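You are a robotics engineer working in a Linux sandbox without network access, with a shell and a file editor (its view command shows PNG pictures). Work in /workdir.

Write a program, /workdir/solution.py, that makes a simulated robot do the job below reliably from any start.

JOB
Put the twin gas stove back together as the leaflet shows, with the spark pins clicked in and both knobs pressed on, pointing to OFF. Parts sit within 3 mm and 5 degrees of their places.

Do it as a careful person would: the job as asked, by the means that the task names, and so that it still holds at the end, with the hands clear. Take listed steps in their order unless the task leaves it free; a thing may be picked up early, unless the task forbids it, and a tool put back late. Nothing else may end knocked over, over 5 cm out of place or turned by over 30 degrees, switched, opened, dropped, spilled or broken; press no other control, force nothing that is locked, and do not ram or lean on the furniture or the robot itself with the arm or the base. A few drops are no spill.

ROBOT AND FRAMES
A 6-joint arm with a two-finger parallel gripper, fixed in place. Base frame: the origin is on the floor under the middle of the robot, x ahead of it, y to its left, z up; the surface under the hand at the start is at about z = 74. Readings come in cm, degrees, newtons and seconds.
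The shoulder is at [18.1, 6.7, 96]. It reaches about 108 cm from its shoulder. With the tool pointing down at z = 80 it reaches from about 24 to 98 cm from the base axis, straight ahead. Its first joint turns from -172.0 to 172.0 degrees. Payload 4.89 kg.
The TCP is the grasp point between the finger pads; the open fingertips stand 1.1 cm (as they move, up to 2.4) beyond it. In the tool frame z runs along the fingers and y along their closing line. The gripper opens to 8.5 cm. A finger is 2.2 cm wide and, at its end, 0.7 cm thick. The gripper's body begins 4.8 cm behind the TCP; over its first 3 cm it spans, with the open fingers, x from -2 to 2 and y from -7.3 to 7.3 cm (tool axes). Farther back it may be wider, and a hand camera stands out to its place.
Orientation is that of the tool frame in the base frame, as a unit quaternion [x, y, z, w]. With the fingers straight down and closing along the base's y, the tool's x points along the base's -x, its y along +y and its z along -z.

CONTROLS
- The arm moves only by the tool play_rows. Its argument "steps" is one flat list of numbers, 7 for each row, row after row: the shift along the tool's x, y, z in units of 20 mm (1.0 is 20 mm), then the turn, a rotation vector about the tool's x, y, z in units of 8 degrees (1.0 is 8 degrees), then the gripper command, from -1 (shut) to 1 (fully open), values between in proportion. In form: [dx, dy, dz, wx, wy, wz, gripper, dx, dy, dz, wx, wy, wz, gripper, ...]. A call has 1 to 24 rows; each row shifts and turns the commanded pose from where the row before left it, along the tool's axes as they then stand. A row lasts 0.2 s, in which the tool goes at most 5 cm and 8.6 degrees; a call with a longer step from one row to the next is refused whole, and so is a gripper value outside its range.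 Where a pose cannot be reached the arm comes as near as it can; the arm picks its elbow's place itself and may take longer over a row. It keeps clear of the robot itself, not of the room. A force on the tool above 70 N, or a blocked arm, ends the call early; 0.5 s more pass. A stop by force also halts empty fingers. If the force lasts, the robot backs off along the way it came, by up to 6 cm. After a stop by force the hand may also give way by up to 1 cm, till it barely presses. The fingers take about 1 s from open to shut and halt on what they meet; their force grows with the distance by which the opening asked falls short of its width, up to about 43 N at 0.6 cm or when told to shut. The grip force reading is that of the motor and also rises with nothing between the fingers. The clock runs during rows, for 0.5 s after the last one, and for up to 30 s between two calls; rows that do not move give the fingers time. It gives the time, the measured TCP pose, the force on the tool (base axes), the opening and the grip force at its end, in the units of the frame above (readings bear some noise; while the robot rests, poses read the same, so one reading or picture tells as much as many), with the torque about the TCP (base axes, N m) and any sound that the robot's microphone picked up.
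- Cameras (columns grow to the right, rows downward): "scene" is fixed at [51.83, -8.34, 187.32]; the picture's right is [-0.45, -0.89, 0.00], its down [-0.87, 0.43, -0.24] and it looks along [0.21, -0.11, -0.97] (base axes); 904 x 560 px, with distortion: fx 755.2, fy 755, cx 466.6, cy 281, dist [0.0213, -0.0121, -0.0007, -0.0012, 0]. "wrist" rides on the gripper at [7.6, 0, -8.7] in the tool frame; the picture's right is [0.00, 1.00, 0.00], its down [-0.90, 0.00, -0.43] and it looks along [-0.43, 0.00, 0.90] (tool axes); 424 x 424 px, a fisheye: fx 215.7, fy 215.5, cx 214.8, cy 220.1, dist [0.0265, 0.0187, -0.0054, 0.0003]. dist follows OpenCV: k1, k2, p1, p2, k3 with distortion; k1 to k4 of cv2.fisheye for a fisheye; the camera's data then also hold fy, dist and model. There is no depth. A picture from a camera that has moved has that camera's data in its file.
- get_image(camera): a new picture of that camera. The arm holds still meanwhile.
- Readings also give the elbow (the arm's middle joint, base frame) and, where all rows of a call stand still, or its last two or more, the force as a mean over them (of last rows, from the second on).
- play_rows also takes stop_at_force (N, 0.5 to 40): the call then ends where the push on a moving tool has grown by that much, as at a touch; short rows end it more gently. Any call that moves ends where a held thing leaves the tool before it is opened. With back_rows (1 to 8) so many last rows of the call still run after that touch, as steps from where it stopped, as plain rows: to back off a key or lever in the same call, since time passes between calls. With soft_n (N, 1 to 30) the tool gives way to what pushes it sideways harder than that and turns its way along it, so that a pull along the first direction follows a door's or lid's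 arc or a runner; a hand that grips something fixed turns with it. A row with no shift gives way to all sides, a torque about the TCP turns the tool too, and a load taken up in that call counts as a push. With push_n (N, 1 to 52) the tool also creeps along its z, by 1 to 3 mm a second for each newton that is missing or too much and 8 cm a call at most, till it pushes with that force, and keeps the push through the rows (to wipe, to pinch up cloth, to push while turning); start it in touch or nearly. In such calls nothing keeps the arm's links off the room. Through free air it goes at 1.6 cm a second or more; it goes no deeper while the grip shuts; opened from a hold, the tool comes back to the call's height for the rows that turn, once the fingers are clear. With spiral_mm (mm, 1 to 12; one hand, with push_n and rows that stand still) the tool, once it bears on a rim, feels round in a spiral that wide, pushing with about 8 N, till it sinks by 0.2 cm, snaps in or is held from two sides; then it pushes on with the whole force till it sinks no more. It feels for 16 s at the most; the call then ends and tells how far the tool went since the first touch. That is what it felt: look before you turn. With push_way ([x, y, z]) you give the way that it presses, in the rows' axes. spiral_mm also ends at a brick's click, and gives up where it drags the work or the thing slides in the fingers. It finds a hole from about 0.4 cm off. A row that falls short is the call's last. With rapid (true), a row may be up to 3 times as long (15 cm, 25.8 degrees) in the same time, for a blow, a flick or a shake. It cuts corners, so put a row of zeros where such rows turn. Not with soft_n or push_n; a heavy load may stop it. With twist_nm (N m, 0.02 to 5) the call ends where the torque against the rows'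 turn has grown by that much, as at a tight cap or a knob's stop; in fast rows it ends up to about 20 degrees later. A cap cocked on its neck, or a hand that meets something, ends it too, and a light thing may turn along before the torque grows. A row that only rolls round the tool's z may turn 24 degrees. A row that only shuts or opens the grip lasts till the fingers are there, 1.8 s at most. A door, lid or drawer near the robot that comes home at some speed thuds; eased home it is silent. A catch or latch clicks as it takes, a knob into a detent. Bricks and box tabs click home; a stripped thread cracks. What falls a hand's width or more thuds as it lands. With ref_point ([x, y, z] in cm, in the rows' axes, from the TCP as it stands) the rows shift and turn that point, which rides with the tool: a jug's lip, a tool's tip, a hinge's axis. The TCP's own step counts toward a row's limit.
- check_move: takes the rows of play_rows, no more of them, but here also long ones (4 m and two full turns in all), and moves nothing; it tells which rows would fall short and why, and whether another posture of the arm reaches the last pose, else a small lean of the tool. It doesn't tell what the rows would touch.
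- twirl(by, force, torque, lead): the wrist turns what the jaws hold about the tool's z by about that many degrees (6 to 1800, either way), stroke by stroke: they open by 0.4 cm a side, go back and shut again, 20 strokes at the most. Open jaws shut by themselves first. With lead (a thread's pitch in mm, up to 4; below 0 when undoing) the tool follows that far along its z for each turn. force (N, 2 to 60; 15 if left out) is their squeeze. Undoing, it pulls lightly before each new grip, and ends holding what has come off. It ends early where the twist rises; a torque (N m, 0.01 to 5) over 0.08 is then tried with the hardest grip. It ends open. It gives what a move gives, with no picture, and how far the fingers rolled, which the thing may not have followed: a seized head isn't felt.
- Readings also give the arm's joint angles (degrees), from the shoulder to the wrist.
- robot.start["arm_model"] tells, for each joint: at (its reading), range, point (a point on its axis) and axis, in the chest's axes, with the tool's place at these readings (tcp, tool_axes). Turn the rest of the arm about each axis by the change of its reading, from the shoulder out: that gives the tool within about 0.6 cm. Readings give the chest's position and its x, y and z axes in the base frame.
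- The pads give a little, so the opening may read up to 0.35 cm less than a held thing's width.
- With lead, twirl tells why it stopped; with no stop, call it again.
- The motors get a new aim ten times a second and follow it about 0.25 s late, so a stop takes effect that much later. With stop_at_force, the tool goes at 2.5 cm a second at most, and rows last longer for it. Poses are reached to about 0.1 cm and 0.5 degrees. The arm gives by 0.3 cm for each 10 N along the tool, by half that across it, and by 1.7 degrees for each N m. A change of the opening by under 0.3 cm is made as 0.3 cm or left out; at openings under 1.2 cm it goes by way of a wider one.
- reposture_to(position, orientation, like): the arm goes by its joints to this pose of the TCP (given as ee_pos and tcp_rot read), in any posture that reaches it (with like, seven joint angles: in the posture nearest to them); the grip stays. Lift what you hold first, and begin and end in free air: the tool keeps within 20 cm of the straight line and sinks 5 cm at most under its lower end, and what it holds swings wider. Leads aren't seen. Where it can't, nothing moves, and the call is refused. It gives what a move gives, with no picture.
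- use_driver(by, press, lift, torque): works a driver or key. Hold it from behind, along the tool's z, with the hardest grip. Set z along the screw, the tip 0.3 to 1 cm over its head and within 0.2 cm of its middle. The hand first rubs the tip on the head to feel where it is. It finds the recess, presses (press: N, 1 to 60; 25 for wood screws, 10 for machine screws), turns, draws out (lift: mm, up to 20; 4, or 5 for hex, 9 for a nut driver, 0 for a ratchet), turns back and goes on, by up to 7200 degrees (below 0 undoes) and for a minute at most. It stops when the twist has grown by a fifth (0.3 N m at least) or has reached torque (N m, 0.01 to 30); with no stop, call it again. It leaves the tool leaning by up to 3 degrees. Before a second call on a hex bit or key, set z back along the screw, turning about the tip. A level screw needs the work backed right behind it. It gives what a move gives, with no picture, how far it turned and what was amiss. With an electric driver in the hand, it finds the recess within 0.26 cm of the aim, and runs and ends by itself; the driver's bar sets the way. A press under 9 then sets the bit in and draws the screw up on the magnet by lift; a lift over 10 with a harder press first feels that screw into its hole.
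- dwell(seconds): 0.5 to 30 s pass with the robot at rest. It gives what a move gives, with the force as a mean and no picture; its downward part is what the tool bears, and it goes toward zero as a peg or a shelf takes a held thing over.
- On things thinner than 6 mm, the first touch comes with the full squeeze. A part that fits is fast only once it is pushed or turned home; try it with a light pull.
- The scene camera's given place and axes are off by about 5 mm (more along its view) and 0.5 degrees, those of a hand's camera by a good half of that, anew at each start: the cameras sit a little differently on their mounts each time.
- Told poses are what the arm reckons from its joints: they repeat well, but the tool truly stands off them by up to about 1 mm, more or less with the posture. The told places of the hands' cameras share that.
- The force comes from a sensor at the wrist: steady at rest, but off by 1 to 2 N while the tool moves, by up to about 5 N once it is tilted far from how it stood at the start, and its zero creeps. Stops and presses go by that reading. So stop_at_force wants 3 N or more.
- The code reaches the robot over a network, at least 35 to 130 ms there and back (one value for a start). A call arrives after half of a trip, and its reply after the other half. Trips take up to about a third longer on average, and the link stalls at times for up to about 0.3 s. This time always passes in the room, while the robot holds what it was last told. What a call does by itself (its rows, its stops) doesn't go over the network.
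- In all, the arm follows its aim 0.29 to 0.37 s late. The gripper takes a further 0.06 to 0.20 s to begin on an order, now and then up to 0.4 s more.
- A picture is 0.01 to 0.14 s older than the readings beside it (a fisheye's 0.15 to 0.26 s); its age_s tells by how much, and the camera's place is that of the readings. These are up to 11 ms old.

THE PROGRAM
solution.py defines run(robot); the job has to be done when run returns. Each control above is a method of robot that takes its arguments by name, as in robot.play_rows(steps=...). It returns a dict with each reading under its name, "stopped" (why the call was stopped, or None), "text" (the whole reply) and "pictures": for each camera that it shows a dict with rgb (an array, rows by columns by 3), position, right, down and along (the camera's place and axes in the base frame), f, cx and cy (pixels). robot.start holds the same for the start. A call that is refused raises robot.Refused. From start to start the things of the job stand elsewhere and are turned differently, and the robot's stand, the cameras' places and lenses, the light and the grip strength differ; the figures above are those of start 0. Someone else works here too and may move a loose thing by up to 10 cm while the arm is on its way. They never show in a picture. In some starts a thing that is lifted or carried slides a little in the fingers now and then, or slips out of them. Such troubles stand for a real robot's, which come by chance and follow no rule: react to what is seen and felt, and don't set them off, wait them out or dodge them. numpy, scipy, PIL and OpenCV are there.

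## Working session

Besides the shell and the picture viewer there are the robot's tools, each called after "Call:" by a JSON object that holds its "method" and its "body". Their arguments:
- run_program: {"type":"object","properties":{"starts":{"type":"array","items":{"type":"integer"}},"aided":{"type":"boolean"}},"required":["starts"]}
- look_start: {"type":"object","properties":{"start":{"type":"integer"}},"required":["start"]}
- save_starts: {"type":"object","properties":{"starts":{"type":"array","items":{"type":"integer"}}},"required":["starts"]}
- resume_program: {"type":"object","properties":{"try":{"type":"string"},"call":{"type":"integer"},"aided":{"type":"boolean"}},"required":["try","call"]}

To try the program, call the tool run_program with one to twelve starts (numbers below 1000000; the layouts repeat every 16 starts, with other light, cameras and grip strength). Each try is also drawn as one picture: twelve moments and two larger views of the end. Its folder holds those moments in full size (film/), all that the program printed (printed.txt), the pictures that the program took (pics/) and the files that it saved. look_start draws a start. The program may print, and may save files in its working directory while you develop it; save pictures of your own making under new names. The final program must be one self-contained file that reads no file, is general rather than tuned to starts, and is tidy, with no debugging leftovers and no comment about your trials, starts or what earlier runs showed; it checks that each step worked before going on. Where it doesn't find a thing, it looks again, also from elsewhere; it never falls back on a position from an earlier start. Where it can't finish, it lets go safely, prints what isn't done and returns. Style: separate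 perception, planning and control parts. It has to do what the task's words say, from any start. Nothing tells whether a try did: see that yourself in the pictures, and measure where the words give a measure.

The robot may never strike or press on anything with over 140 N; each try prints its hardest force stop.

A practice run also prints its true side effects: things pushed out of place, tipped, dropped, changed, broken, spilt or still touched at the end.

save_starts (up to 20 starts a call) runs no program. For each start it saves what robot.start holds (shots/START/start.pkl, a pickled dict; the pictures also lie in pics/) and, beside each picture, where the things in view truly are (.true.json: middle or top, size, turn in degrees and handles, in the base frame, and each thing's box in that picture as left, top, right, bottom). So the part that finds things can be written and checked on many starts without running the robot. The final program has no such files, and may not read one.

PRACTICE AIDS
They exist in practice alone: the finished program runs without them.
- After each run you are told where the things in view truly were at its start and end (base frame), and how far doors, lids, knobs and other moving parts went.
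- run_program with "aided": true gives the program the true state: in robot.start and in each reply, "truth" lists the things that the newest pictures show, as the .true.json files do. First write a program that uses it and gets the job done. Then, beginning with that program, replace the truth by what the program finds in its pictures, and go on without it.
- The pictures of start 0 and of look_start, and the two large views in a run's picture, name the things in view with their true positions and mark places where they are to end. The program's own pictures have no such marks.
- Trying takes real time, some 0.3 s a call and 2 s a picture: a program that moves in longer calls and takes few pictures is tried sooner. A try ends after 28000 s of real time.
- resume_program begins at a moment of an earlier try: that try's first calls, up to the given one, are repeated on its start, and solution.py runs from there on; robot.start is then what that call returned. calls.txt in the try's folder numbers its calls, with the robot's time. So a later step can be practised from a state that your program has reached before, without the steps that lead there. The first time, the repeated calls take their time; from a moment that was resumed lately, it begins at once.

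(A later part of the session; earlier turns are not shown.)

```bash
cd /workdir; cat src/a_geometry.py src/b_models.py
```

```text
import collections
import functools
import itertools
import operator

import cv2
import numpy as np
from scipy.spatial import ConvexHull
from scipy.spatial.transform import Rotation

# ======================================================================================
# Geometry (cm and degrees throughout)
# ======================================================================================

X, Y, Z = np.eye(3)
first = operator.itemgetter(0)


def unit(v):
    v = np.asarray(v, float)
    return v / (np.linalg.norm(v, axis=-1, keepdims=True) + 1e-12)


def turn(axis, degrees):
    return Rotation.from_rotvec(unit(axis) * np.radians(degrees)).as_matrix()


def turn_between(a, b):
    """The shortest rotation that takes direction a to direction b."""
    return turn(np.cross(a, b), angle_between(a, b))


def angle_between(a, b):
    return float(np.degrees(np.arccos(np.clip(unit(a) @ unit(b), -1, 1))))


def angle_of(R):
    return float(np.degrees(np.arccos(np.clip((np.trace(R) - 1) / 2, -1, 1))))


def heading(v):
    return float(np.degrees(np.arctan2(v[1], v[0])))


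def wrap(degrees, period=360.0):
    return (degrees + period / 2) % period - period / 2


class Pose:
    """A rigid frame: pose(points) maps points out of it, and a @ b chains frames."""

    def __init__(self, p=(0, 0, 0), R=np.eye(3)):
        self.p, self.R = np.array(p, float), np.array(R, float)

    def __call__(self, points):
        return np.asarray(points, float) @ self.R.T + self.p

    def __matmul__(self, other):
        return Pose(self(other.p), self.R @ other.R)

    @property
    def inv(self):
        return Pose(-self.R.T @ self.p, self.R.T)

    @property
    def axis(self):
        return self.R[:, 2]

    @property
    def tilt(self):
        return angle_between(self.axis, Z)

    def shifted(self, shift):
        return Pose(self.p + shift, self.R)

    def nudged(self, twist):
        """This frame after a small shift and turn (radians) along its own axes."""
        return self @ Pose(twist[:3], Rotation.from_rotvec(twist[3:]).as_matrix())

    def twist_to(self, other):
        step = self.inv @ other
        return np.r_[step.p, Rotation.from_matrix(step.R).as_rotvec()]

    def towards(self, other, share):
        return self.nudged(self.twist_to(other) * share)


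# --------------------------------------------------------------------------------------
# Solids. Each lists samples of its edges as rows of
# (point, tangent, normal of one face, normal of the other face, length)
# and tells which sight lines it blocks and how far points are from it.
# --------------------------------------------------------------------------------------

def edge_rows(points, tangents, normals1, normals2, length):
    columns = np.broadcast_arrays(points, tangents, normals1, normals2)
    return np.hstack(list(columns) + [np.full((len(points), 1), length)])


class Lathe:
    """A body of revolution; its (radius, height) outline runs counter-clockwise."""

    def __init__(self, outline, at=(0, 0), pitch=0.25):
        self.at = np.array([at[0], at[1], 0.0])
        self.a = np.array(outline, float)
        self.b = np.roll(self.a, -1, axis=0)
        self.normal = unit((self.b - self.a)[:, ::-1] * [1, -1])
        rows = []
        for i, (a, b) in enumerate(zip(self.a, self.b)):
            if a[0] > 0:
                rows.append(self._circle(a, self.normal[i - 1], self.normal[i], pitch))
            if min(a[0], b[0]) > 0 and abs(self.normal[i, 0]) > 0.3:
                rows += self._flanks(a, b, self.normal[i], pitch)
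        self.edges = np.vstack(rows)

    @staticmethod
    def _spun(rz, angles):
        return np.c_[rz[0] * np.cos(angles), rz[0] * np.sin(angles), np.full(len(angles), rz[1])]

    def _circle(self, rz, normal1, normal2, pitch):
        count = 4 * max(3, round(np.pi / 2 * round(rz[0], 1) / pitch))
        t = np.arange(count) * 2 * np.pi / count
        return edge_rows(self._spun(rz, t) + self.at, self._spun((1, 0), t + np.pi / 2),
                         self._spun(normal1, t), self._spun(normal2, t), 2 * np.pi * rz[0] / count)

    def _flanks(self, a, b, normal, pitch, facets=48):
        t, half = np.arange(facets) * 2 * np.pi / facets, np.pi / facets
        length = np.linalg.norm(b - a)
        count = int(round(length, 1) / pitch)
        return [edge_rows(self._spun(a + (b - a) * (k + 0.5) / count, t) + self.at, self._spun(unit(b - a), t),
                          self._spun(normal, t - half), self._spun(normal, t + half), length / count)
                for k in range(count)]

    def blocks(self, points, eye):
        """Which sight lines cut one of the cones that the outline's pieces sweep."""
        (x, y, z), (dx, dy, dz) = (points - self.at).T, (eye - points).T
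        (nr, nz), (ar, az), (sr, sz) = (columns.T[..., None] for columns in (self.normal, self.a, self.b - self.a))
        k0, k1 = nr * ar + nz * (az - z), -nz * dz
        qa = nr ** 2 * (dx * dx + dy * dy) - k1 ** 2
        qb = nr ** 2 * (dx * x + dy * y) - k0 * k1
        qc = nr ** 2 * (x * x + y * y) - k0 ** 2
        with np.errstate(all="ignore"):
            root = np.where(np.abs(nr) < 1e-6, 0, np.sqrt(qb ** 2 - qa * qc))
            t = np.array([root - qb, -root - qb]) / qa
            off_r, off_z = np.sqrt((x + t * dx) ** 2 + (y + t * dy) ** 2) - ar, z + t * dz - az
            along = (off_r * sr + off_z * sz) / (sr ** 2 + sz ** 2)
            return ((t > 0) & (t < 1) & (along >= 0) & (along <= 1) & (np.abs(off_r * nr + off_z * nz) < 1e-3)).any((0, 1))

    def distance(self, points):
        """How far the points lie outside the body; negative inside."""
        q = points - self.at
        off = np.stack([np.hypot(q[:, 0], q[:, 1]), q[:, 2]], -1)[:, None] - self.a
        span = self.b - self.a
        share = (off * span).sum(-1) / (span ** 2).sum(-1)
        gaps = np.linalg.norm(off - share.clip(0, 1)[..., None] * span, axis=-1)
        level = off[..., 1] / np.where(span[:, 1] == 0, 1e-9, span[:, 1])
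        crossings = ((level >= 0) & (level < 1) & (off[..., 0] < level * span[:, 0])).sum(1)
        return gaps[:, (self.a[:, 0] > 0) | (self.b[:, 0] > 0)].min(1) * np.where(crossings % 2, -1, 1)


class Block:
    """A convex body given by its corners."""

    def __init__(self, corners, pitch=0.25):
        self.corners = np.array(corners, float)
        planes = ConvexHull(self.corners).equations
        self.planes = planes[np.unique(planes.round(4) + 0.0, axis=0, return_index=True)[1]]
        on_face = np.abs(self.corners @ self.planes[:, :3].T + self.planes[:, 3]) < 1e-3
        rows = []
        for i, j in itertools.combinations(range(len(self.corners)), 2):
            faces = self.planes[on_face[i] & on_face[j], :3]
            span = self.corners[j] - self.corners[i]
            count = int(round(np.linalg.norm(span), 1) / pitch)
            if len(faces) == 2 and count:
                points = self.corners[i] + np.outer((np.arange(count) + 0.5) / count, span)
                rows.append(edge_rows(points, unit(span), faces[0], faces[1], np.linalg.norm(span) / count))
        self.edges = np.vstack(rows)

    def blocks(self, points, eye):
        height = points @ self.planes[:, :3].T + self.planes[:, 3]
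        rate = (eye - points) @ self.planes[:, :3].T + 1e-12
        t = -height / rate
        return np.where(rate < 0, t, 0).max(1).clip(0) < np.where(rate > 0, t, 1).min(1).clip(None, 1)

    def distance(self, points):
        return (points @ self.planes[:, :3].T + self.planes[:, 3]).max(1)


def box_corners(xs, ys, zs):
    return np.array(list(itertools.product(xs, ys, zs)), float)


def prism_corners(half_width, outline):
    """Corners of a (y, z) outline drawn out along x."""
    return np.array([(x, y, z) for x in (-half_width, half_width) for y, z in outline])


def rod(radius, bottom, top, at=(0, 0), pitch=0.25):
    return Lathe([(0, bottom), (radius, bottom), (radius, top), (0, top)], at, pitch)


def tube(inner, outer, bottom, top, at=(0, 0), pitch=0.25):
    return Lathe([(inner, bottom), (outer, bottom), (outer, top), (inner, top)], at, pitch)


def ball_round(points):
    """Centre and radius of a ball that holds the points."""
    centre = (points.min(0) + points.max(0)) / 2
    return centre, np.linalg.norm(points - centre, axis=1).max()


class Shape:
    """Solids in one frame. The `hidden` ones take up room but give no edges."""

    def __init__(self, solids, material=None, hidden=(), creases=True):
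        self.solids, self.material = list(solids) + list(hidden), material
        self.edges = np.vstack([solid.edges for solid in solids])
        self.crease = creases & ((self.edges[:, 6:9] * self.edges[:, 9:12]).sum(1) < np.cos(np.radians(35)))
        self.points = np.vstack([solid.edges[:, :3] for solid in self.solids])
        self.centre, self.radius = ball_round(self.points)
        self.centres, self.radii = map(np.array, zip(*(ball_round(solid.edges[:, :3]) for solid in self.solids)))

    def blocks(self, points, eye):
        """Which of the sight lines from the eye to the points pass through the shape."""
        sight, to_centres = points - eye, self.centres - eye
        lengths, along = np.einsum("ij,ij->i", sight, sight), to_centres @ sight.T
        share = (along / lengths).clip(0, 1)
        misses = (to_centres ** 2).sum(1)[:, None] - share * (2 * along - share * lengths)
        near, hit = misses < (1.02 * self.radii[:, None]) ** 2, np.zeros(len(points), bool)
        for k in np.flatnonzero(near.any(1)):
            hit[near[k]] |= self.solids[k].blocks(points[near[k]], eye)
        return hit

    def distance(self, points, enough=np.inf):
        """How far the points lie outside the shape; what exceeds `enough` is not told exactly."""
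        distances = np.linalg.norm(points - self.centres[:, None], axis=2) - self.radii[:, None]
        near = distances < enough
        for k in np.flatnonzero(near.any(1)):
            distances[k, near[k]] = self.solids[k].distance(points[near[k]])
        return distances.min(0)

    def seen_from(self, eye):
        """Indices of the edge samples in sight, and which of them lie on the body's outline."""
        sight = eye - self.edges[:, :3]
        front1 = (sight * self.edges[:, 6:9]).sum(1) > 0
        front2 = (sight * self.edges[:, 9:12]).sum(1) > 0
        rim = front1 != front2
        index = np.flatnonzero(rim | (front1 & self.crease))
        e = self.edges[index]
        index = index[~self.blocks(e[:, :3] + 0.03 * unit(e[:, 6:9] + e[:, 9:12]), eye)]
        return index, rim[index]


# ======================================================================================
# Models of the stove, its parts and the gripper
# The stove's frame has x to its right, y to its back and z up from the board under it.
# A part's frame has its origin in the middle of its foot.
# ======================================================================================

TABLE_LEVEL = 74.0                  # a first guess; the pictures refine it
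BOARD_THICKNESS = 1.1
BOARD_AT = Pose((0, -6, 0))         # the board in the stove's frame, also a first guess
PLATE = 5.8                         # height of the stove's top plate
SIDES = {"left": -1, "right": 1}


def burner_at(side):
    return 10.5 * side, 2.0


def socket_at(side):
    return 10.5 * side, 5.71


def spindle_at(side):
    return 3.78 * side, -8.11


def studs_at(side):
    return burner_at(side) + 4.8 * np.array([(-1, -1), (-1, 1), (1, -1), (1, 1)])


def stove_edges():
    solids = [Block(box_corners((-19.96, 19.96), (-10.46, 10.46), (1.38, 5.47)), 0.5)]
    for side, bore in ((-1, 1.17), (1, 0.96)):
        solids += [rod(4.55, PLATE, 6.06, burner_at(side), 0.35), tube(bore, 1.5, 6.06, 7.24, burner_at(side)),
                   rod(0.79, PLATE, 6.05, spindle_at(side)), rod(0.26, 6.05, 6.92, spindle_at(side))]
        solids += [rod(0.31, PLATE, 5.86, at) for at in studs_at(side)]
    return Shape(solids, hidden=[rod(0.68, PLATE, 7.2, socket_at(side)) for side in SIDES.values()])


def stove_bulk():
    solids = [Block(box_corners((-20, 20), (-10.5, 10.5), (0, PLATE)), 1), Block(box_corners((20, 21.2), (4, 9), (2, 5)))]
    for side in SIDES.values():
        solids += [rod(4.55, PLATE, 6.08, burner_at(side)), rod(1.5, PLATE, 7.24, burner_at(side)),
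                   rod(0.68, PLATE, 7.2, socket_at(side)), rod(0.3, PLATE, 7.2, spindle_at(side))]
        solids += [rod(0.3, PLATE, 6.55, at) for at in studs_at(side)]
    return Shape(solids)


STOVE = stove_edges()
STOVE_BULK = stove_bulk()
PIN_BLOCK = Block(box_corners((-4.2, 4.2), (-12.4, -9.6), (0, 1.35)))
PIN_HOLES = [(-2.2, -11.0, 0), (2.2, -11.0, 0)]
BOARD = Shape([Block(box_corners((-43.88, 43.88), (-16.85, 16.85), (-0.06, -0.04)), 0.8), PIN_BLOCK])
BOARD_BULK = Shape([Block(box_corners((-44, 44), (-17, 17), (-BOARD_THICKNESS, 0)), 1), PIN_BLOCK])
TABLE_BULK = Shape([Block(box_corners((-200, 200), (-200, 200), (-100, -BOARD_THICKNESS)), 100)])
PARTS_ROOM = Shape([Block(box_corners((-58, 58), (-30, 30), (-1, 6.2)), 10)])
LEAFLET_ROOM = Shape([Block(prism_corners(42, [(13, -1), (60, -1), (60, 26), (19, 26)]) + [17, 0, 0], 10)])


class Pinch:
    """A way to hold a part: the pads close along `across` on both sides of `centre`."""

    def __init__(self, centre, across, width, reach, cost=0.0):
        self.centre, self.across, self.width = np.array(centre, float), unit(across), width
        self.reach = reach          # how far the fingertips should go past the centre
        self.cost = cost            # how much less firm it is than the part's best pinch

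    def round_about(self, angles):
        return [Pinch(R @ self.centre, R @ self.across, self.width, self.reach, self.cost)
                for R in (turn(Z, angle) for angle in angles)]


class Kind:
    """A kind of part. It looks the same after a turn by `period` degrees; 0 is for round ones."""

    def __init__(self, name, shape, pinches, period=0, push=0, slants=(28, 44), topples=(90, 180), rights_from=72):
        self.name, self.shape, self.pinches, self.period = name, shape, pinches, period
        self.push = push                # newtons that click it home, or 0 where it only lies in its seat
        self.slants = slants            # its tilts where it lies down a step
        self.topples = topples          # its tilts where it has fallen over on level ground
        self.rights_from = rights_from  # the greatest tilt from which it falls upright by itself
        self.width = np.hypot(*shape.points[:, :2].T).max()


def spark_pin():
    shape = Shape([rod(0.38, 0, 3.1)], "ceramic", hidden=[rod(0.08, 3.1, 3.8)])
    pinches = Pinch((0, 0, 2.5), X, 0.8, 0.72).round_about(range(0, 180, 15))
    return Kind("spark pin", shape, pinches, push=28, slants=(), topples=(90,), rights_from=0)


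def drip_dish():
    outline = [(4.57, 0), (5.85, 0), (6.05, 1.1), (6.3, 1.1), (6.3, 1.28), (5.8, 1.28), (5.79, 0.23), (4.57, 0.23)]
    pinches = Pinch((5.97, 0, 0.95), turn(Y, 6) @ X, 0.62, 0.42).round_about(range(0, 360, 15))
    return Kind("drip dish", Shape([Lathe(outline, pitch=0.4)], "steel"), pinches, slants=(9, 20), topples=(180,))


def burner_cup(size, radius, spigot):
    outline = [(0, 0), (spigot, 0), (spigot, 0.8), (1.5, 0.8), (radius, 1.65), (radius, 2.83),
               (radius - 0.4, 2.89), (radius - 0.46, 2), (0, 2)]
    shape = Shape([Lathe(outline), rod(0.64, 2, 2.02)], "steel")
    pinches = Pinch((0, 0, 2.25), X, 2 * radius, 0.8).round_about(range(0, 180, 15))
    return Kind(size + " burner cup", shape, pinches, topples=(heading((radius - spigot, 1.65)), 90, 180))


def flame_ring(size, radius, bore):
    outline = [(bore, 0), (radius - 0.7, 0), (radius - 0.6, 0.45), (radius - 0.15, 0.45), (radius - 0.05, 1.65), (bore, 1.72)]
    pinches = Pinch((0, 0, 1.1), X, 2 * radius, 0.42).round_about(range(0, 180, 15))
    return Kind(size + " flame ring", Shape([Lathe(outline)], "brass"), pinches)


def burner_top(size, radius, spigot):
    outline = [(0, 0), (spigot - 0.15, 0), (spigot, 0.6), (radius, 0.6), (radius, 1.25), (0.6 * radius, 1.5), (0, 1.57)]
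    pinches = Pinch((0, 0, 0.97), X, 2 * radius, 0.34).round_about(range(0, 180, 15))
    return Kind(size + " burner top", Shape([Lathe(outline)], "black"), pinches)


def stove_knob():
    shape = Shape([rod(1.78, 0, 0.43), Block(box_corners((-0.57, 0.57), (-1.61, 1.61), (0.43, 2.1)))], "black")
    pinches = [Pinch((0, 0, 1.4), X, 1.25, 0.75), Pinch((0, 0, 1.4), Y, 3.25, 0.75, 2.5), Pinch((0, 0, 0.25), Y, 3.56, 1.2, 5)]
    return Kind("stove knob", shape, pinches, period=360, push=48, topples=(96, 126, 180), rights_from=45)


def pan_support():
    solids = [tube(7.27, 7.76, 0, 0.58, pitch=0.4)]
    for R in (turn(Z, a) for a in range(45, 360, 90)):
        solids += [Block(box_corners((3.49, 7.92), (-0.2, 0.2), (4.96, 6.12)) @ R.T, 0.35),
                   Block(box_corners((7.41, 7.92), (-0.2, 0.2), (0.58, 4.96)) @ R.T, 0.35)]
    pinches = [pinch for radius, cost in ((4.8, 0), (6.5, 0.35))
               for pinch in Pinch((radius, 0, 5.55), Y, 0.52, 1.3, cost).round_about(range(45, 360, 90))]
    return Kind("pan support", Shape(solids, "black", creases=False), pinches, period=90, slants=(8, 20), topples=(), rights_from=0)


PIN, DISH, KNOB, SUPPORT = spark_pin(), drip_dish(), stove_knob(), pan_support()
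CUPS = {-1: burner_cup("large", 2.9, 0.98), 1: burner_cup("small", 2.2, 0.75)}
RINGS = {-1: flame_ring("large", 2.9, 1.82), 1: flame_ring("small", 2.2, 1.11)}
TOPS = {-1: burner_top("large", 2.67, 1.65), 1: burner_top("small", 1.98, 0.98)}
POINTER = np.array([(0, y, 2.2) for y in np.linspace(0.45, 1.2, 6)])    # the white line on a knob


class Step:
    """One line of the leaflet: a part of this kind goes to `seat`, a pose in the stove's frame.

    The steps of one `pile` put their parts on or over one another.
    """

    def __init__(self, kind, side_name, at, height, pile):
        self.kind, self.seat, self.pile = kind, Pose((*at, height)), (side_name, pile)
        self.name = f"{kind.name} on the {side_name}"


def leaflet_steps():
    rows = [(PIN, socket_at, 6.3, "pin"), (DISH, burner_at, PLATE, "round the burner"), (CUPS, burner_at, 6.42, "burner"),
            (RINGS, burner_at, 8.72, "burner"), (TOPS, burner_at, 9.84, "burner"), (KNOB, spindle_at, 6.1, "knob"),
            (SUPPORT, burner_at, PLATE, "round the burner")]
    return [Step(kinds[side] if isinstance(kinds, dict) else kinds, name, at(side), height, pile)
            for kinds, at, height, pile in rows for name, side in SIDES.items()]


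FULL_OPENING = 8.5


def linkage(opening):
    """How far a finger's link points sideways and forwards."""
    sideways = 3.76 - (FULL_OPENING - opening) / 2
    return sideways, np.sqrt(5.715 ** 2 - sideways ** 2)


def fingertip(opening):
    """How far the fingertips stand beyond the TCP."""
    return 1.1 + 0.945 * (linkage(opening)[1] - linkage(FULL_OPENING)[1])


def way_down(tool):
    """The steepest direction in which the pads can slide past a part."""
    across = tool.R[:, 1]
    return unit(across * across[2] - Z)


def gripper_pieces(opening):
    """Corners of the gripper's convex pieces in the tool's frame."""
    tip, y = fingertip(opening), opening / 2
    swing = np.arctan2(*linkage(opening)) - np.arctan2(*linkage(FULL_OPENING)) + 0.12
    knee_y, knee_z = 3.06 + 3.2 * np.cos(swing), -8.35 - 3.2 * np.sin(swing)
    finger = [prism_corners(1.1, [(y, tip), (y + 0.68, tip), (y + 0.68, tip - 3.8), (y, tip - 3.8)]),
              prism_corners(0.8, [(y + 0.6, tip - 0.3), (y + 1.25, tip - 1), (y + 1.4, tip - 3.8), (y + 0.6, tip - 3.8)]),
              prism_corners(1.95, [(y + 0.2, tip - 4.2), (y + 1.3, tip - 4.1), (2.2, -8), (0.6, -7.7)]),
              prism_corners(1.4, [(y + 0.3, tip - 3.6), (y + 1.5, tip - 3.6), (y + 3.3, tip - 5),
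                                  (knee_y + 0.9, knee_z), (knee_y, knee_z - 0.8), (2, -9), (y + 0.3, tip - 5)])]
    palm = np.vstack([prism_corners(3.6, [(-2.2, -6.4), (2.2, -6.4)]), prism_corners(3.8, [(-3.8, -8.6), (3.8, -8.6)])])
    return [palm] + [piece * (1, side, 1) for piece in finger for side in (-1, 1)]
```

```bash
cd /workdir; cat src/c_camera.py src/d_search.py
```

```text
# ======================================================================================
# Perception: pictures, and fitting shapes to their edges
# ======================================================================================

EDGE_SLOPE = 0.04       # change of log brightness per pixel at which an edge counts half


def camera_pose(picture):
    axes = np.array([picture["right"], picture["down"], picture["along"]]).T
    return Pose(picture["position"], Rotation.from_matrix(axes).as_matrix())


class View:
    """One picture. Its camera sits at `hand @ mount`; a fixed camera has the base as its hand."""

    def __init__(self, picture, hand, mount, opening=None):
        self.hand, self.mount, self.opening = hand, mount, opening
        self.focal = np.array([picture["f"], picture.get("fy", picture["f"])])
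        self.centre = np.array([picture["cx"], picture["cy"]])
        self.dist = np.r_[picture.get("dist", []), np.zeros(5)]
        self.fisheye = picture.get("model") == "fisheye"
        rgb = cv2.GaussianBlur(picture["rgb"].astype(np.float32), (0, 0), 0.6)
        red, green, blue = np.moveaxis(np.log(rgb + 20), 2, 0)
        chroma = cv2.GaussianBlur(np.dstack([red - green, green - blue]), (0, 0), 0.6)
        self.tones = np.dstack([(red + 2 * green + blue) / 4, chroma])
        self.clear = self._clear_pixels()
        self.brightness = np.median(self.tones[self.clear > 0, 0])

    @property
    def camera(self):
        return self.hand @ self.mount

    def project(self, q):
        """Pixels of points given in the camera's frame."""
        k = self.dist
        if self.fisheye:
            r = np.hypot(q[..., 0], q[..., 1]) + 1e-9
            t = np.arctan2(r, q[..., 2])
            t2 = np.minimum(t * t, 2.0)
            xy = q[..., :2] * (t * (1 + t2 * (k[0] + t2 * (k[1] + t2 * (k[2] + t2 * k[3])))) / r)[..., None]
        else:
            a, b = np.moveaxis(q[..., :2] / np.maximum(q[..., 2:], 1e-3), -1, 0)
            r2 = np.minimum(a * a + b * b, 2.0)
            s = 1 + r2 * (k[0] + r2 * (k[1] + r2 * k[4]))
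            xy = np.stack([a * s + 2 * k[2] * a * b + k[3] * (r2 + 2 * a * a),
                           b * s + k[2] * (r2 + 2 * b * b) + 2 * k[3] * a * b], -1)
        return xy * self.focal + self.centre

    def pixels(self, points):
        return self.project(self.camera.inv(points))

    def shows(self, pixels):
        return sample(self.clear, pixels) == 255

    def _clear_pixels(self):
        """Mask of the pixels that show the room rather than the lens's rim or the gripper."""
        height, width = self.tones.shape[:2]
        clear = np.zeros((height, width), np.uint8)
        clear[2:-2, 2:-2] = 255
        if self.fisheye:
            rows, columns = np.mgrid[:height, :width]
            clear[np.hypot(columns - self.centre[0], rows - self.centre[1]) > 1.09 * self.focal[0]] = 0
        if self.opening is not None:
            for corners in gripper_pieces(self.opening):
                hull = cv2.convexHull(self.project(self.mount.inv(corners)).round().astype(np.int32))
                cv2.fillConvexPoly(clear, hull, 0)
        return cv2.erode(clear, np.ones((7, 7), np.uint8))


def sample(image, pixels):
    """The image at a list or a grid of pixels."""
    if not len(pixels):
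        return np.zeros(pixels.shape[:-1] + image.shape[2:], image.dtype)
    if pixels.ndim == 2:
        return sample(image, pixels[:, None])[:, 0]
    return cv2.remap(image, pixels.astype(np.float32), None, cv2.INTER_LINEAR)


class Body:
    """A shape at a pose in the base frame."""

    def __init__(self, shape, pose):
        self.shape, self.pose = shape, pose

    @property
    def centre(self):
        return self.pose(self.shape.centre)

    def hides(self, points, eye):
        """Which of the points the body hides from the eye."""
        to_body = self.pose.inv
        return self.shape.blocks(to_body(points), to_body(eye))


class Trace:
    """The edges of a body as one view should show them, and the picture's edges near them."""

    def __init__(self, body, view, blockers=(), reach=2):
        self.view, self.camera = view, view.camera
        index, rim = body.shape.seen_from(body.pose.inv(self.camera.p))
        edges, to_camera = body.shape.edges[index], self.camera.inv @ body.pose
        q = to_camera(edges[:, :3])
        pixel = view.project(q)
        keep = view.shows(pixel) & (q[:, 2] > 1)
        for other in blockers:
            if other is not body:
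                keep[keep] = ~other.hides(body.pose(edges[keep, :3]), self.camera.p)
        self.in_sight = keep.sum() / max(len(keep), 1)
        edges, self.rim, self.q, self.pixel = edges[keep], rim[keep], q[keep], pixel[keep]
        jacobian = np.stack([view.project(self.q + 1e-4 * e) - self.pixel for e in np.eye(3)], -1) / 1e-4
        along = np.einsum("nij,nj->ni", jacobian, edges[:, 3:6] @ to_camera.R.T)
        outward = np.einsum("nij,nj->ni", jacobian, (edges[:, 6:9] + edges[:, 9:12]) @ to_camera.R.T)
        self.normal = unit(along[:, ::-1] * [1, -1])
        self.normal *= np.where((self.normal * outward).sum(1) < 0, -1, 1)[:, None]
        self.pull = np.einsum("ni,nij->nj", self.normal, jacobian)
        self.weight = np.minimum(np.linalg.norm(along, axis=1) * edges[:, 12] / 3, 1.5)
        self._find_edges(reach, dark_inside=body.shape.material == "black")

    def _find_edges(self, reach, dark_inside):
        """Note the offsets and strengths of the edges within `reach` pixels across each sample."""
        steps = np.arange(-reach - 1, reach + 1.1, 0.5)
        across = self.pixel[:, None] + steps[:, None] * self.normal[:, None]
        side = self.normal[:, None, ::-1] * [1, -1]
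        profile = sum(sample(self.view.tones, across + k * side) for k in (-1, 0, 1)) / 3
        slope = profile[:, 2:] - profile[:, :-2]
        size = np.linalg.norm(slope, axis=2)
        before, here, after = size[:, :-2], size[:, 1:-1], size[:, 2:]
        peak = (here > before) & (here >= after) & self.view.shows(across[:, 2:-2])
        self.offsets = steps[2:-2] + 0.25 * (before - after) / np.minimum(before - 2 * here + after, -1e-9) * peak
        self.strengths = peak * here ** 2 / (here ** 2 + EDGE_SLOPE ** 2)
        self.strengths *= np.sqrt(here / (size.max(1, keepdims=True) + 1e-9))
        if dark_inside:
            self.strengths *= np.where((slope[:, 1:-1, 0] < 0) & self.rim[:, None], 0.2, 1)

    def match(self, moved, sigma):
        """Where the samples should go, and how much each counts, once they have moved by `moved`."""
        odds = self.strengths * np.exp(-0.5 * ((self.offsets - moved[:, None]) / sigma) ** 2)
        total = odds.sum(1)
        return (odds * self.offsets).sum(1) / (total + 1e-9), self.weight * total / (total + 0.25)

    def support(self):
        """Per sample, from 0 to 1: how well an edge of the picture lies on it."""
        return (self.strengths * np.exp(-0.5 * (self.offsets / 0.9) ** 2)).max(1)

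    def tones_beside(self, offset):
        """The tones this many pixels outside the body's outline; brightness counts from the picture's median."""
        return sample(self.view.tones, (self.pixel + offset * self.normal)[self.rim]) - (self.view.brightness, 0, 0)

    def by_twist(self, frame):
        """Pixels that each sample moves across its edge per twist of the body along with this frame."""
        to_camera = self.camera.inv @ frame
        pull = self.pull @ to_camera.R
        return np.hstack([pull, np.cross(to_camera.inv(self.q), pull)])


def agreement(traces):
    """From 0 to 1: how much of the traced edges the views show where they should be."""
    return sum(t.support() @ t.weight for t in traces) / (sum(t.weight.sum() for t in traces) + 2)


def slack(x, y, z, about_x, about_y, about_z):
    """How far a fit may be expected to shift and turn a body."""
    return np.maximum(np.r_[x, y, z, np.radians([about_x, about_y, about_z])], 1e-5)


def fit(loose, views, sigmas, blockers=(), mount=None):
    """Move bodies till their edges lie on those in the views; `sigmas` are the rounds' catching ranges in pixels.

    `loose` lists (body, frame, slack in that frame). A given camera mount is corrected along with them.
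    """
    stiffness = np.concatenate([room for _, _, room in loose] + [slack(0.5, 0.5, 0.7, 0.7, 0.7, 0.7)]) ** -2
    gone = np.zeros(len(stiffness))
    for sigma in sigmas:
        rows = []
        for (k, (body, frame, _)), view in itertools.product(enumerate(loose), views):
            trace = Trace(body, view, blockers, int(2.5 * sigma + 1))
            jacobian = np.zeros((len(trace.pixel), len(gone)))
            jacobian[:, 6 * k:6 * k + 6] = trace.by_twist(frame.nudged(gone[6 * k:6 * k + 6]))
            if view.mount is mount:
                jacobian[:, -6:] = -trace.by_twist(trace.camera)
            rows.append((trace, jacobian))
        step = np.zeros(len(gone))
        for _ in range(4):
            normal, target = np.diag(stiffness), -stiffness * gone
            for trace, jacobian in rows:
                offsets, weights = trace.match(jacobian @ step, sigma)
                weighted = jacobian.T * weights / max(sigma, 1)
                normal, target = normal + weighted @ jacobian, target + weighted @ offsets
            step = np.linalg.solve(normal, target)
        for k, (body, frame, _) in enumerate(loose):
            now = frame.nudged(gone[6 * k:6 * k + 6])
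            body.pose = now.nudged(step[6 * k:6 * k + 6]) @ now.inv @ body.pose
        if mount is not None:
            better = mount.nudged(step[-6:])
            mount.p, mount.R = better.p, better.R
        gone += step


# ======================================================================================
# Perception: searching for things
# ======================================================================================


class EdgeStack:
    """The edges that views agree on, as doubled-angle directions on level planes over an area of a frame."""

    def __init__(self, views, frame, low, high, cell, blur=0.0):
        self.low, self.cell = np.array(low, float), np.array(cell, float)
        xs, ys, zs = (np.arange(a, b + c / 2, c) for a, b, c in zip(low, high, cell))
        self.votes = np.zeros((len(xs), len(ys), len(zs)), np.complex64)
        counts = np.full(self.votes.shape, 0.3, np.float32)
        for view in views:
            to_camera = view.camera.inv @ frame
            eye = to_camera.inv.p
            reach = 1.3 * (eye[2] - zs[0])
            window = np.ix_(np.abs(xs - eye[0]) < reach, np.abs(ys - eye[1]) < reach)
            if min(window[0].size, window[1].size) < 8:
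                continue
            plane = np.stack(np.broadcast_arrays(xs[window[0]], ys[window[1]], 0), -1)
            for k, z in enumerate(zs):
                votes, weights = self._plane_votes(view, to_camera(plane + z * Z).astype(np.float32), plane + z * Z - eye, blur)
                self.votes[window + (k,)] += votes * weights
                counts[window + (k,)] += weights
        self.votes /= counts

    def _plane_votes(self, view, q, sight, blur):
        pixels = view.project(q)
        tones = sample(view.tones, pixels)
        slope = cv2.Sobel(tones, -1, 0, 1, scale=1 / 8) + 1j * cv2.Sobel(tones, -1, 1, 0, scale=1 / 8)
        votes = (slope ** 2).sum(2) / ((np.abs(slope) ** 2).sum(2) + (1.2 * EDGE_SLOPE) ** 2)
        if blur:
            votes = cv2.GaussianBlur(votes.real, (0, 0), blur / self.cell[0]) \
                + 1j * cv2.GaussianBlur(votes.imag, (0, 0), blur / self.cell[0])
        return votes, view.shows(pixels) * unit(sight)[..., 2] ** 4

    def score(self, bodies, positions, most=120):
        """How well the bodies' edges, as seen from above, agree with the stack when shifted to each position."""
        rows = []
        for body in bodies:
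            edges = body.shape.edges[body.shape.seen_from(body.pose.inv(body.centre + 60 * Z))[0]]
            tangents = edges[:, 3:6] @ body.pose.R.T
            rows.append(np.c_[body.pose(edges[:, :3]), tangents[:, :2] * np.sqrt(edges[:, 12:])])
        rows = np.vstack(rows)
        rows = rows[np.linspace(0, len(rows) - 1, min(most, len(rows))).astype(int)]
        wanted = (-(rows[:, 3] - 1j * rows[:, 4]) ** 2).astype(np.complex64)
        cells = ((positions - self.low) / self.cell).round().astype(int)
        offsets = (rows[:, :3] / self.cell).round().astype(int)
        inside = ((cells + offsets.min(0) >= 0) & (cells + offsets.max(0) < self.votes.shape)).all(1)
        strides = np.array(self.votes.strides) // self.votes.itemsize
        starts, flat = cells[inside] @ strides, self.votes.ravel()
        scores = np.zeros(len(positions))
        scores[inside] = sum((flat[starts + offset] * want).real for offset, want in zip(offsets @ strides, wanted))
        return scores / np.abs(wanted).sum()


def grid(xs, ys, step, z=0.0):
    return np.array(list(itertools.product(np.arange(*xs, step), np.arange(*ys, step), [z])))


def peaks(scored, apart, count):
    """The best of (score, pose) pairs that lie apart from one another."""
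    chosen = []
    for score, pose in sorted(scored, key=lambda pair: -pair[0]):
        if len(chosen) < count and all(apart(pose, other) for _, other in chosen):
            chosen.append((score, pose))
    return chosen


def guess_stove(views):
    """Likely poses of the stove with their scores, the best first."""
    level = Pose((0, 0, TABLE_LEVEL + BOARD_THICKNESS))
    stack = EdgeStack(views, level, (-40, -130, 0), (160, 130, PLATE), (0.3, 0.3, PLATE), blur=0.5)
    places, scored = grid((20, 105), (-75, 75), 1.0), []
    for yaw in range(0, 360, 3):
        turned = Pose(R=turn(Z, yaw))
        scores = stack.score([Body(STOVE, turned)], places, 110) + stack.score([Body(BOARD, turned @ BOARD_AT)], places, 70)
        scored += [(scores[i], level @ turned.shifted(places[i])) for i in np.argsort(scores)[-3:]]
    return peaks(scored, lambda a, b: np.linalg.norm(a.p - b.p) > 4 or angle_of(a.R.T @ b.R) > 15, 4)
```

```bash
cd /workdir; cat src/e_scene.py
```

```text
# ======================================================================================
# Perception: the stove and its parts
# ======================================================================================

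SEEN = 0.54             # likeness from which a search counts a part as seen
STILL_THERE = 0.4       # likeness below which a part is not where it was thought to be
SEAT_PLAY = 0.28, 4.5   # how far, and by how many degrees, a part may be off its seat
TOPPLED = 60            # tilt from which a part counts as fallen over
CELL = 0.25


class Part(Body):
    """A part of the stove. `step` is the line of the leaflet that it fulfils, once it does."""

    def __init__(self, kind, pose, step=None):
        super().__init__(kind.shape, pose)
        self.kind, self.step = kind, step
        self.faint = False          # whether it was once taken for gone while it lay where it does

    def clashes(self, other):
        """Whether both are readings of one and the same thing."""
        near = np.linalg.norm(self.centre - other.centre) < max(min(self.kind.width, other.kind.width), 1.0)
        return near and (self.kind is other.kind or other.step is None)

    def sits_in(self, seat):
        twisted = abs(wrap(heading(seat.R.T @ self.pose.R[:, 0]), self.kind.period)) if self.kind.period else 0
        return (np.linalg.norm(self.centre - seat(self.shape.centre)) < SEAT_PLAY[0]
                and max(angle_between(self.pose.axis, seat.axis), twisted) < SEAT_PLAY[1])


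def best_views(body, views, blockers, count=5):
    """The views that show most of the body."""
    points = body.pose(body.shape.points[::len(body.shape.points) // 16])

    def worth(view):
        q = view.camera.inv(points)
        shown = view.shows(view.project(q))
        for other in blockers:
            shown[shown] = ~other.hides(points[shown], view.camera.p)
        return (shown * q[:, 2] / (q ** 2).sum(1)).mean()
    return sorted(views, key=worth, reverse=True)[:count]


def likeness(part, views, blockers):
    """From 0 to 1: how well the views show this part at its pose, by edges and by colour."""
    traces = [Trace(part, view, blockers) for view in views]
    inside, outside = (np.vstack([trace.tones_beside(offset) for trace in traces]) for offset in (-2, 2.5))
    if not len(inside):
        return 0.0
    brightness, material = np.median(inside[:, 0]), part.shape.material
    dark = brightness < -0.7 or (material == "black" and np.median(outside[:, 0] - inside[:, 0]) > 0.25)
    yellow = np.median(inside[:, 1:].sum(1)) > 0.42
    fitting = yellow if material == "brass" else not yellow and dark == (material == "black")
    return agreement(traces) * (1 if fitting else 0.7)


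def shown_well(body, view, blockers):
    """Whether the view should show most of the body, from near by."""
    return (np.linalg.norm(view.camera.p - body.centre) < 30 and unit(view.camera.inv(body.centre))[2] > 0.7
            and Trace(body, view, blockers).in_sight > 0.6)


def best_reading(kind, starts, pivot, room, views, blockers, doubt=lambda part: 0):
    """Fit a part from each of several poses, with this slack about a frame of its own. Tells the best likeness and pose."""
    readings = []
    for start in starts:
        part = Part(kind, start)
        fit([(part, start @ pivot, room)], views, (2.5, 1.7, 1.1, 0.8), blockers)
        readings.append((likeness(part, views, blockers) - doubt(part), part.pose))
    return max(readings, key=lambda reading: reading[0])


def reread(part, pivot, rooms, views, blockers):
    """Fit a part anew with ever more slack; a freer reading counts only where it is clearly the better one."""
    best = -1, None
    for room in rooms:
        wide = np.diag(room)[room > slack(0.25, 0.25, 0.25, 4.5, 4.5, 4.5)]
        starts = [(part.pose @ pivot).nudged(twist) @ pivot.inv for twist in [np.zeros(6), *wide, *-wide]]
        reading = best_reading(part.kind, starts, pivot, room, views, blockers)
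        if reading[0] > best[0] + 0.05:
            best = reading
    return best


def read_hold(kind, grasp, view):
    """The tool's pose in the frame of the part that it holds, allowing for slides between the pads."""
    part, rock = Part(kind, view.hand @ grasp.hold.inv), 3 * (kind is DISH)
    pivot = Pose(grasp.pinch.centre, part.pose.R.T @ turn_between(view.hand.axis, way_down(view.hand)) @ view.hand.R)
    rooms = slack(0.04, 0.03, 0.04, 0.5, 0.5, 0.5), slack(0.04, 0.03, 0.45, rock, 0.5, 0.5), slack(0.5, 0.03, 0.45, rock, 8, 1)
    score, pose = reread(part, pivot, rooms, [view], [])
    DEBUG("hold", kind, score, grasp, pose.inv @ view.hand, view)
    slid = np.linalg.norm(pose(part.shape.centre) - part.centre) > 0.2 or angle_between(pose.axis, part.pose.axis) > 3
    return pose.inv @ view.hand if slid and score > STILL_THERE else grasp.hold


def pointer_lead(knob, views):
    """How much more clearly the white line shows where the knob's pose has it than on the other end."""
    lead = 0.0
    for view, end in itertools.product(views, (-1, 1)):
        if (view.camera.p - knob.centre) @ knob.pose.axis > 5:
            pixels = np.array([view.pixels(knob.pose(POINTER * (1, end, 1) + x * X)) for x in (-0.35, -0.1, 0, 0.1, 0.35)])
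            bright = sample(view.tones, pixels)[..., 0].mean(1)
            if view.shows(pixels).all():
                lead += end * max(bright[1:4].max() - max(bright[0], bright[4]), 0)
    return lead


def heights_under(points, bodies):
    """The height of the bodies' uppermost surface at each point's place."""
    low, eye = points.copy(), points.mean(0) + 1e4 * Z
    low[:, 2] = TABLE_LEVEL - 2
    for step in 16 / 2 ** np.arange(1, 10):
        low[:, 2] += step * np.any([body.hides(low + step * Z, eye) for body in bodies], axis=0)
    return low[:, 2]


class Terrain:
    """What parts can lie on: a map of heights over an area of a level frame."""

    def __init__(self, bodies, frame, low, high):
        self.low = np.array(low[:2], float)
        self.places = grid((low[0], high[0]), (low[1], high[1]), CELL)
        heights = heights_under(frame(self.places), bodies) - frame.p[2]
        self.heights = heights.reshape(len(np.unique(self.places[:, 0])), -1).astype(np.float32)

    def downhill(self, blur):
        smooth = cv2.GaussianBlur(self.heights, (0, 0), blur / CELL)
        return -np.stack(np.gradient(smooth, CELL), -1).reshape(-1, 2)

    def rest(self, shape, R, places):
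        """The places, each at the height where the turned shape comes to touch."""
        points = shape.points @ R.T
        points = points[points[:, 2] < points[:, 2].min() + 2]
        cells = ((places[:, :2] - self.low) / CELL).round().astype(int)
        heights = np.full(len(places), -np.inf)
        for point in points[::len(points) // 40 + 1]:
            at = np.ravel_multi_index((cells + (point[:2] / CELL).round().astype(int)).T, self.heights.shape, mode="clip")
            heights = np.maximum(heights, self.heights.ravel()[at] - point[2])
        return np.c_[places[:, :2], heights]

    def lies(self, kind, tumbled):
        """Pairs of a turn and the places where a part may lie so: upright, down a step, or fallen over."""
        yaws = range(0, min(kind.period, 180), 8 if kind.width > 4 else 30) or [0]
        downhill = self.downhill(kind.width / 2)
        least = np.maximum(0.94 * np.linalg.norm(downhill, axis=1), 0.25 / kind.width)
        tilts = [(np.eye(3), self.places)]
        for way in (turn(Z, angle)[:, 0] for angle in range(0, 360, 30)):
            sloping = self.places[downhill @ way[:2] > least]
            tilts += [(turn(np.cross(Z, way), tilt), sloping) for tilt in kind.slants]
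            tilts += [(turn(np.cross(Z, way), tilt), self.places) for tilt in kind.topples
                      if tumbled and (tilt < 180 or way[0] == 1)]
        return [(tilt @ turn(Z, yaw), places) for tilt, places in tilts for yaw in yaws if len(places)]


class Scene:
    """What is known of the workplace."""

    def __init__(self, stove_pose):
        self.stove, self.board = Body(STOVE, stove_pose), Body(BOARD, stove_pose @ BOARD_AT)
        self.parts, self.forgotten = [], []

    def bodies(self, but=None):
        """All that hides things or bears them."""
        return [Body(STOVE_BULK, self.stove.pose), Body(BOARD_BULK, self.board.pose), Body(TABLE_BULK, self.board.pose)] \
            + [part for part in self.parts if part is not but]

    def blockers(self, but):
        """What may hide a part."""
        return [self.stove, self.board] + [other for other in self.parts
                                           if other is not but and np.linalg.norm(other.centre - but.centre) < 18]

    def obstacles(self, but=None):
        return self.bodies(but) + [Body(LEAFLET_ROOM, self.stove.pose)]

    def loose(self, kind):
        return [part for part in self.parts if part.kind is kind and part.step is None]

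    def forget(self, parts):
        self.parts = [part for part in self.parts if part not in parts]
        self.forgotten += parts

    def fit_stove(self, views, sigmas, mount=None):
        """Correct the stove's and the board's poses. Tells how well the stove agrees with the views."""
        fit([(body, body.pose, slack(1.5, 1.5, 1, 0, 0, 3)) for body in (self.stove, self.board)],
            views, sigmas, [self.stove] + self.parts, mount)
        return agreement([Trace(self.stove, view, self.parts) for view in views])

    def sunk(self, part):
        """How deep the part would lie in the board or the table."""
        points = self.board.pose.inv(part.pose(part.shape.points))
        return max(-BOARD_BULK.solids[0].distance(points).min(), -TABLE_BULK.distance(points).min(), 0)

    def in_pin_hole(self, part):
        upright_pin = part.kind is PIN and part.pose.tilt < 12
        return upright_pin and np.linalg.norm(self.board.pose(PIN_HOLES) - part.pose.p, axis=1).min() < 0.7

    def at_rest(self, part, views):
        """The best reading of the part as lying on level ground, at the nearest tilt that it can keep there."""
        tilt = min((0, *part.kind.topples), key=lambda tilt: abs(tilt - part.pose.tilt))
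        if abs(tilt - part.pose.tilt) > 12:
            return 0, None
        pivot = Pose(part.shape.centre)
        pose = Pose(part.centre, turn(np.cross(Z, part.pose.axis), tilt - part.pose.tilt) @ part.pose.R) @ pivot.inv
        points = pose(part.shape.points)
        feet = points[points[:, 2] < points[:, 2].min() + 0.05]
        ground = self.board.pose.p[2] if self.in_pin_hole(part) else heights_under(feet, self.bodies(but=part)).max()
        pose = pose.shifted((ground - feet[:, 2].min()) * Z)
        room = slack(0.4, 0.4, 0.03, 0, 0, 12 * bool(part.kind.period or tilt % 180))
        return best_reading(part.kind, [pose], pivot @ Pose(R=pose.R.T), room, views, self.blockers(but=part))

    def settle(self, part, views):
        """Fit a roughly placed loose part to the views. Tells its likeness."""
        blockers = self.blockers(but=part)
        views, pivot = best_views(part, views, blockers), Pose(part.shape.centre)
        room, rock = slack(0.5, 0.5, 0.5, 10, 10, 12 * bool(part.kind.period)), min(0.2, 0.5 / part.kind.width)
        twists = [np.zeros(6)] + [size * np.eye(6)[k] for k, size in ((2, 0.4), (3, rock), (3, -rock), (4, rock), (4, -rock))]

        def reading(starts):
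            return best_reading(part.kind, starts, pivot, room, views, blockers,
                                doubt=lambda guess: 0.4 * max(self.sunk(guess) - 0.15, 0))

        if self.in_pin_hole(part):
            score, part.pose = self.at_rest(part, views)
            return score + 0.05
        score, part.pose = reading([part.pose])
        level_score, level_pose = self.at_rest(part, views) if score > 0.35 else (0, None)
        if score > 0.35 and level_score < max(score - 0.08, SEEN + 0.05):
            for _ in range(2):
                lifted = part.pose.shifted(self.sunk(part) * Z)
                score, part.pose = reading([(lifted @ pivot).nudged(twist) @ pivot.inv for twist in twists])
        if level_score > max(score - 0.08, 0):
            score, part.pose = level_score, level_pose
        if part.kind is KNOB and pointer_lead(part, views) < 0:
            part.pose = part.pose @ Pose(R=turn(Z, 180))
        if not part.kind.period:
            part.pose = Pose(part.pose.p, turn(Z, heading(np.cross(Z, part.pose.axis))) @ turn(X, part.pose.tilt))
        glimpsed = sum(Trace(part, view, blockers).in_sight for view in views)
        return score * min(0.5 + glimpsed / 4, 1) - 0.03 * (part.pose.tilt > 12)

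    def follow(self, part, view):
        """Correct a loose part's place by a close view. Tells whether it is still there."""
        rooms = [slack(size, size, 0, 0, 0, 10 * size * bool(part.kind.period)) for size in (0.12, 0.4)]
        score, pose = reread(part, Pose(R=part.pose.R.T), rooms, [view], self.blockers(part))
        DEBUG("review", part, score, pose, view)
        if score > STILL_THERE and np.linalg.norm(view.hand.p - part.centre) < 13:
            part.pose = pose
        return score > STILL_THERE or part.faint

    def review(self, view):
        """Forget the loose parts that a new view shows to be gone, and return them."""
        gone = [part for part in self.parts
                if part.step is None and shown_well(part, view, self.blockers(part)) and not self.follow(part, view)]
        self.forget(gone)
        return gone

    def shows_seated(self, step, views):
        """Whether the views show the part of this step in its seat."""
        seat = self.stove.pose @ step.seat
        part, spin = Part(step.kind, seat), bool(step.kind.period)
        blockers = [body for body in self.blockers(part) if getattr(body, "step", None) is not step]
        rooms = slack(0.06, 0.06, 0.03, 0.3, 0.3, spin), slack(0.4, 0.4, 0.3, 6, 6, 6 * spin)
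        score, part.pose = reread(part, Pose(part.shape.centre), rooms, best_views(part, views, blockers), blockers)
        DEBUG("seated", part, score, seat, views)
        return score > STILL_THERE and part.sits_in(seat) and (part.kind is not KNOB or pointer_lead(part, views) > 0)

    def uppermost(self):
        """The seated parts that have nothing of their pile on them."""
        return list({part.step.pile: part for part in self.parts if part.step}.values())

    def search(self, kinds, views, low=(-58, -30), high=(58, 30), tumbled=False):
        """Look for one part of each listed kind in an area of the board's frame. Returns those found."""
        frame, sightings = self.board.pose, []
        terrain = Terrain(self.bodies(), frame, low, high)
        top = terrain.heights.max() + 6.6 if tumbled else 6.8
        stack = EdgeStack(views, frame, (*low, -1.6), (*high, top), (CELL, CELL, 0.4))
        for kind in dict.fromkeys(kinds):
            scored = []
            for R, places in terrain.lies(kind, tumbled):
                places = terrain.rest(kind.shape, R, places)
                scores = stack.score([Body(kind.shape, Pose(R=R))], places, 60)
                scored += [(scores[i], Pose(places[i], R)) for i in np.argsort(scores)[-100:]]
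            guesses = [pose for _, pose in peaks(scored, lambda a, b: np.linalg.norm(a.p - b.p) > 1.2
                                                 or angle_between(a.axis, b.axis) > 20, 12)]
            for pose in guesses + [Pose(hole) for hole in PIN_HOLES if kind is PIN]:
                part = Part(kind, frame @ pose)
                if not any(score > SEEN + 0.12 and part.clashes(other) and angle_between(pose.axis, frame.R.T @ other.pose.axis) < 45
                           for score, other in sightings):
                    sightings.append((self.settle(part, views), part))
        wanted, found = list(kinds), []
        for score, part in sorted(sightings, key=lambda pair: -pair[0]):
            DEBUG("sight", part, score)
            if score > SEEN and part.kind in wanted and not any(part.clashes(other) for other in self.parts):
                part.faint = any(np.linalg.norm(old.centre - part.centre) < 0.4 for old in self.forgotten)
                wanted.remove(part.kind)
                found.append(part)
                self.parts.append(part)
        return found


def DEBUG(*args):
    pass
```

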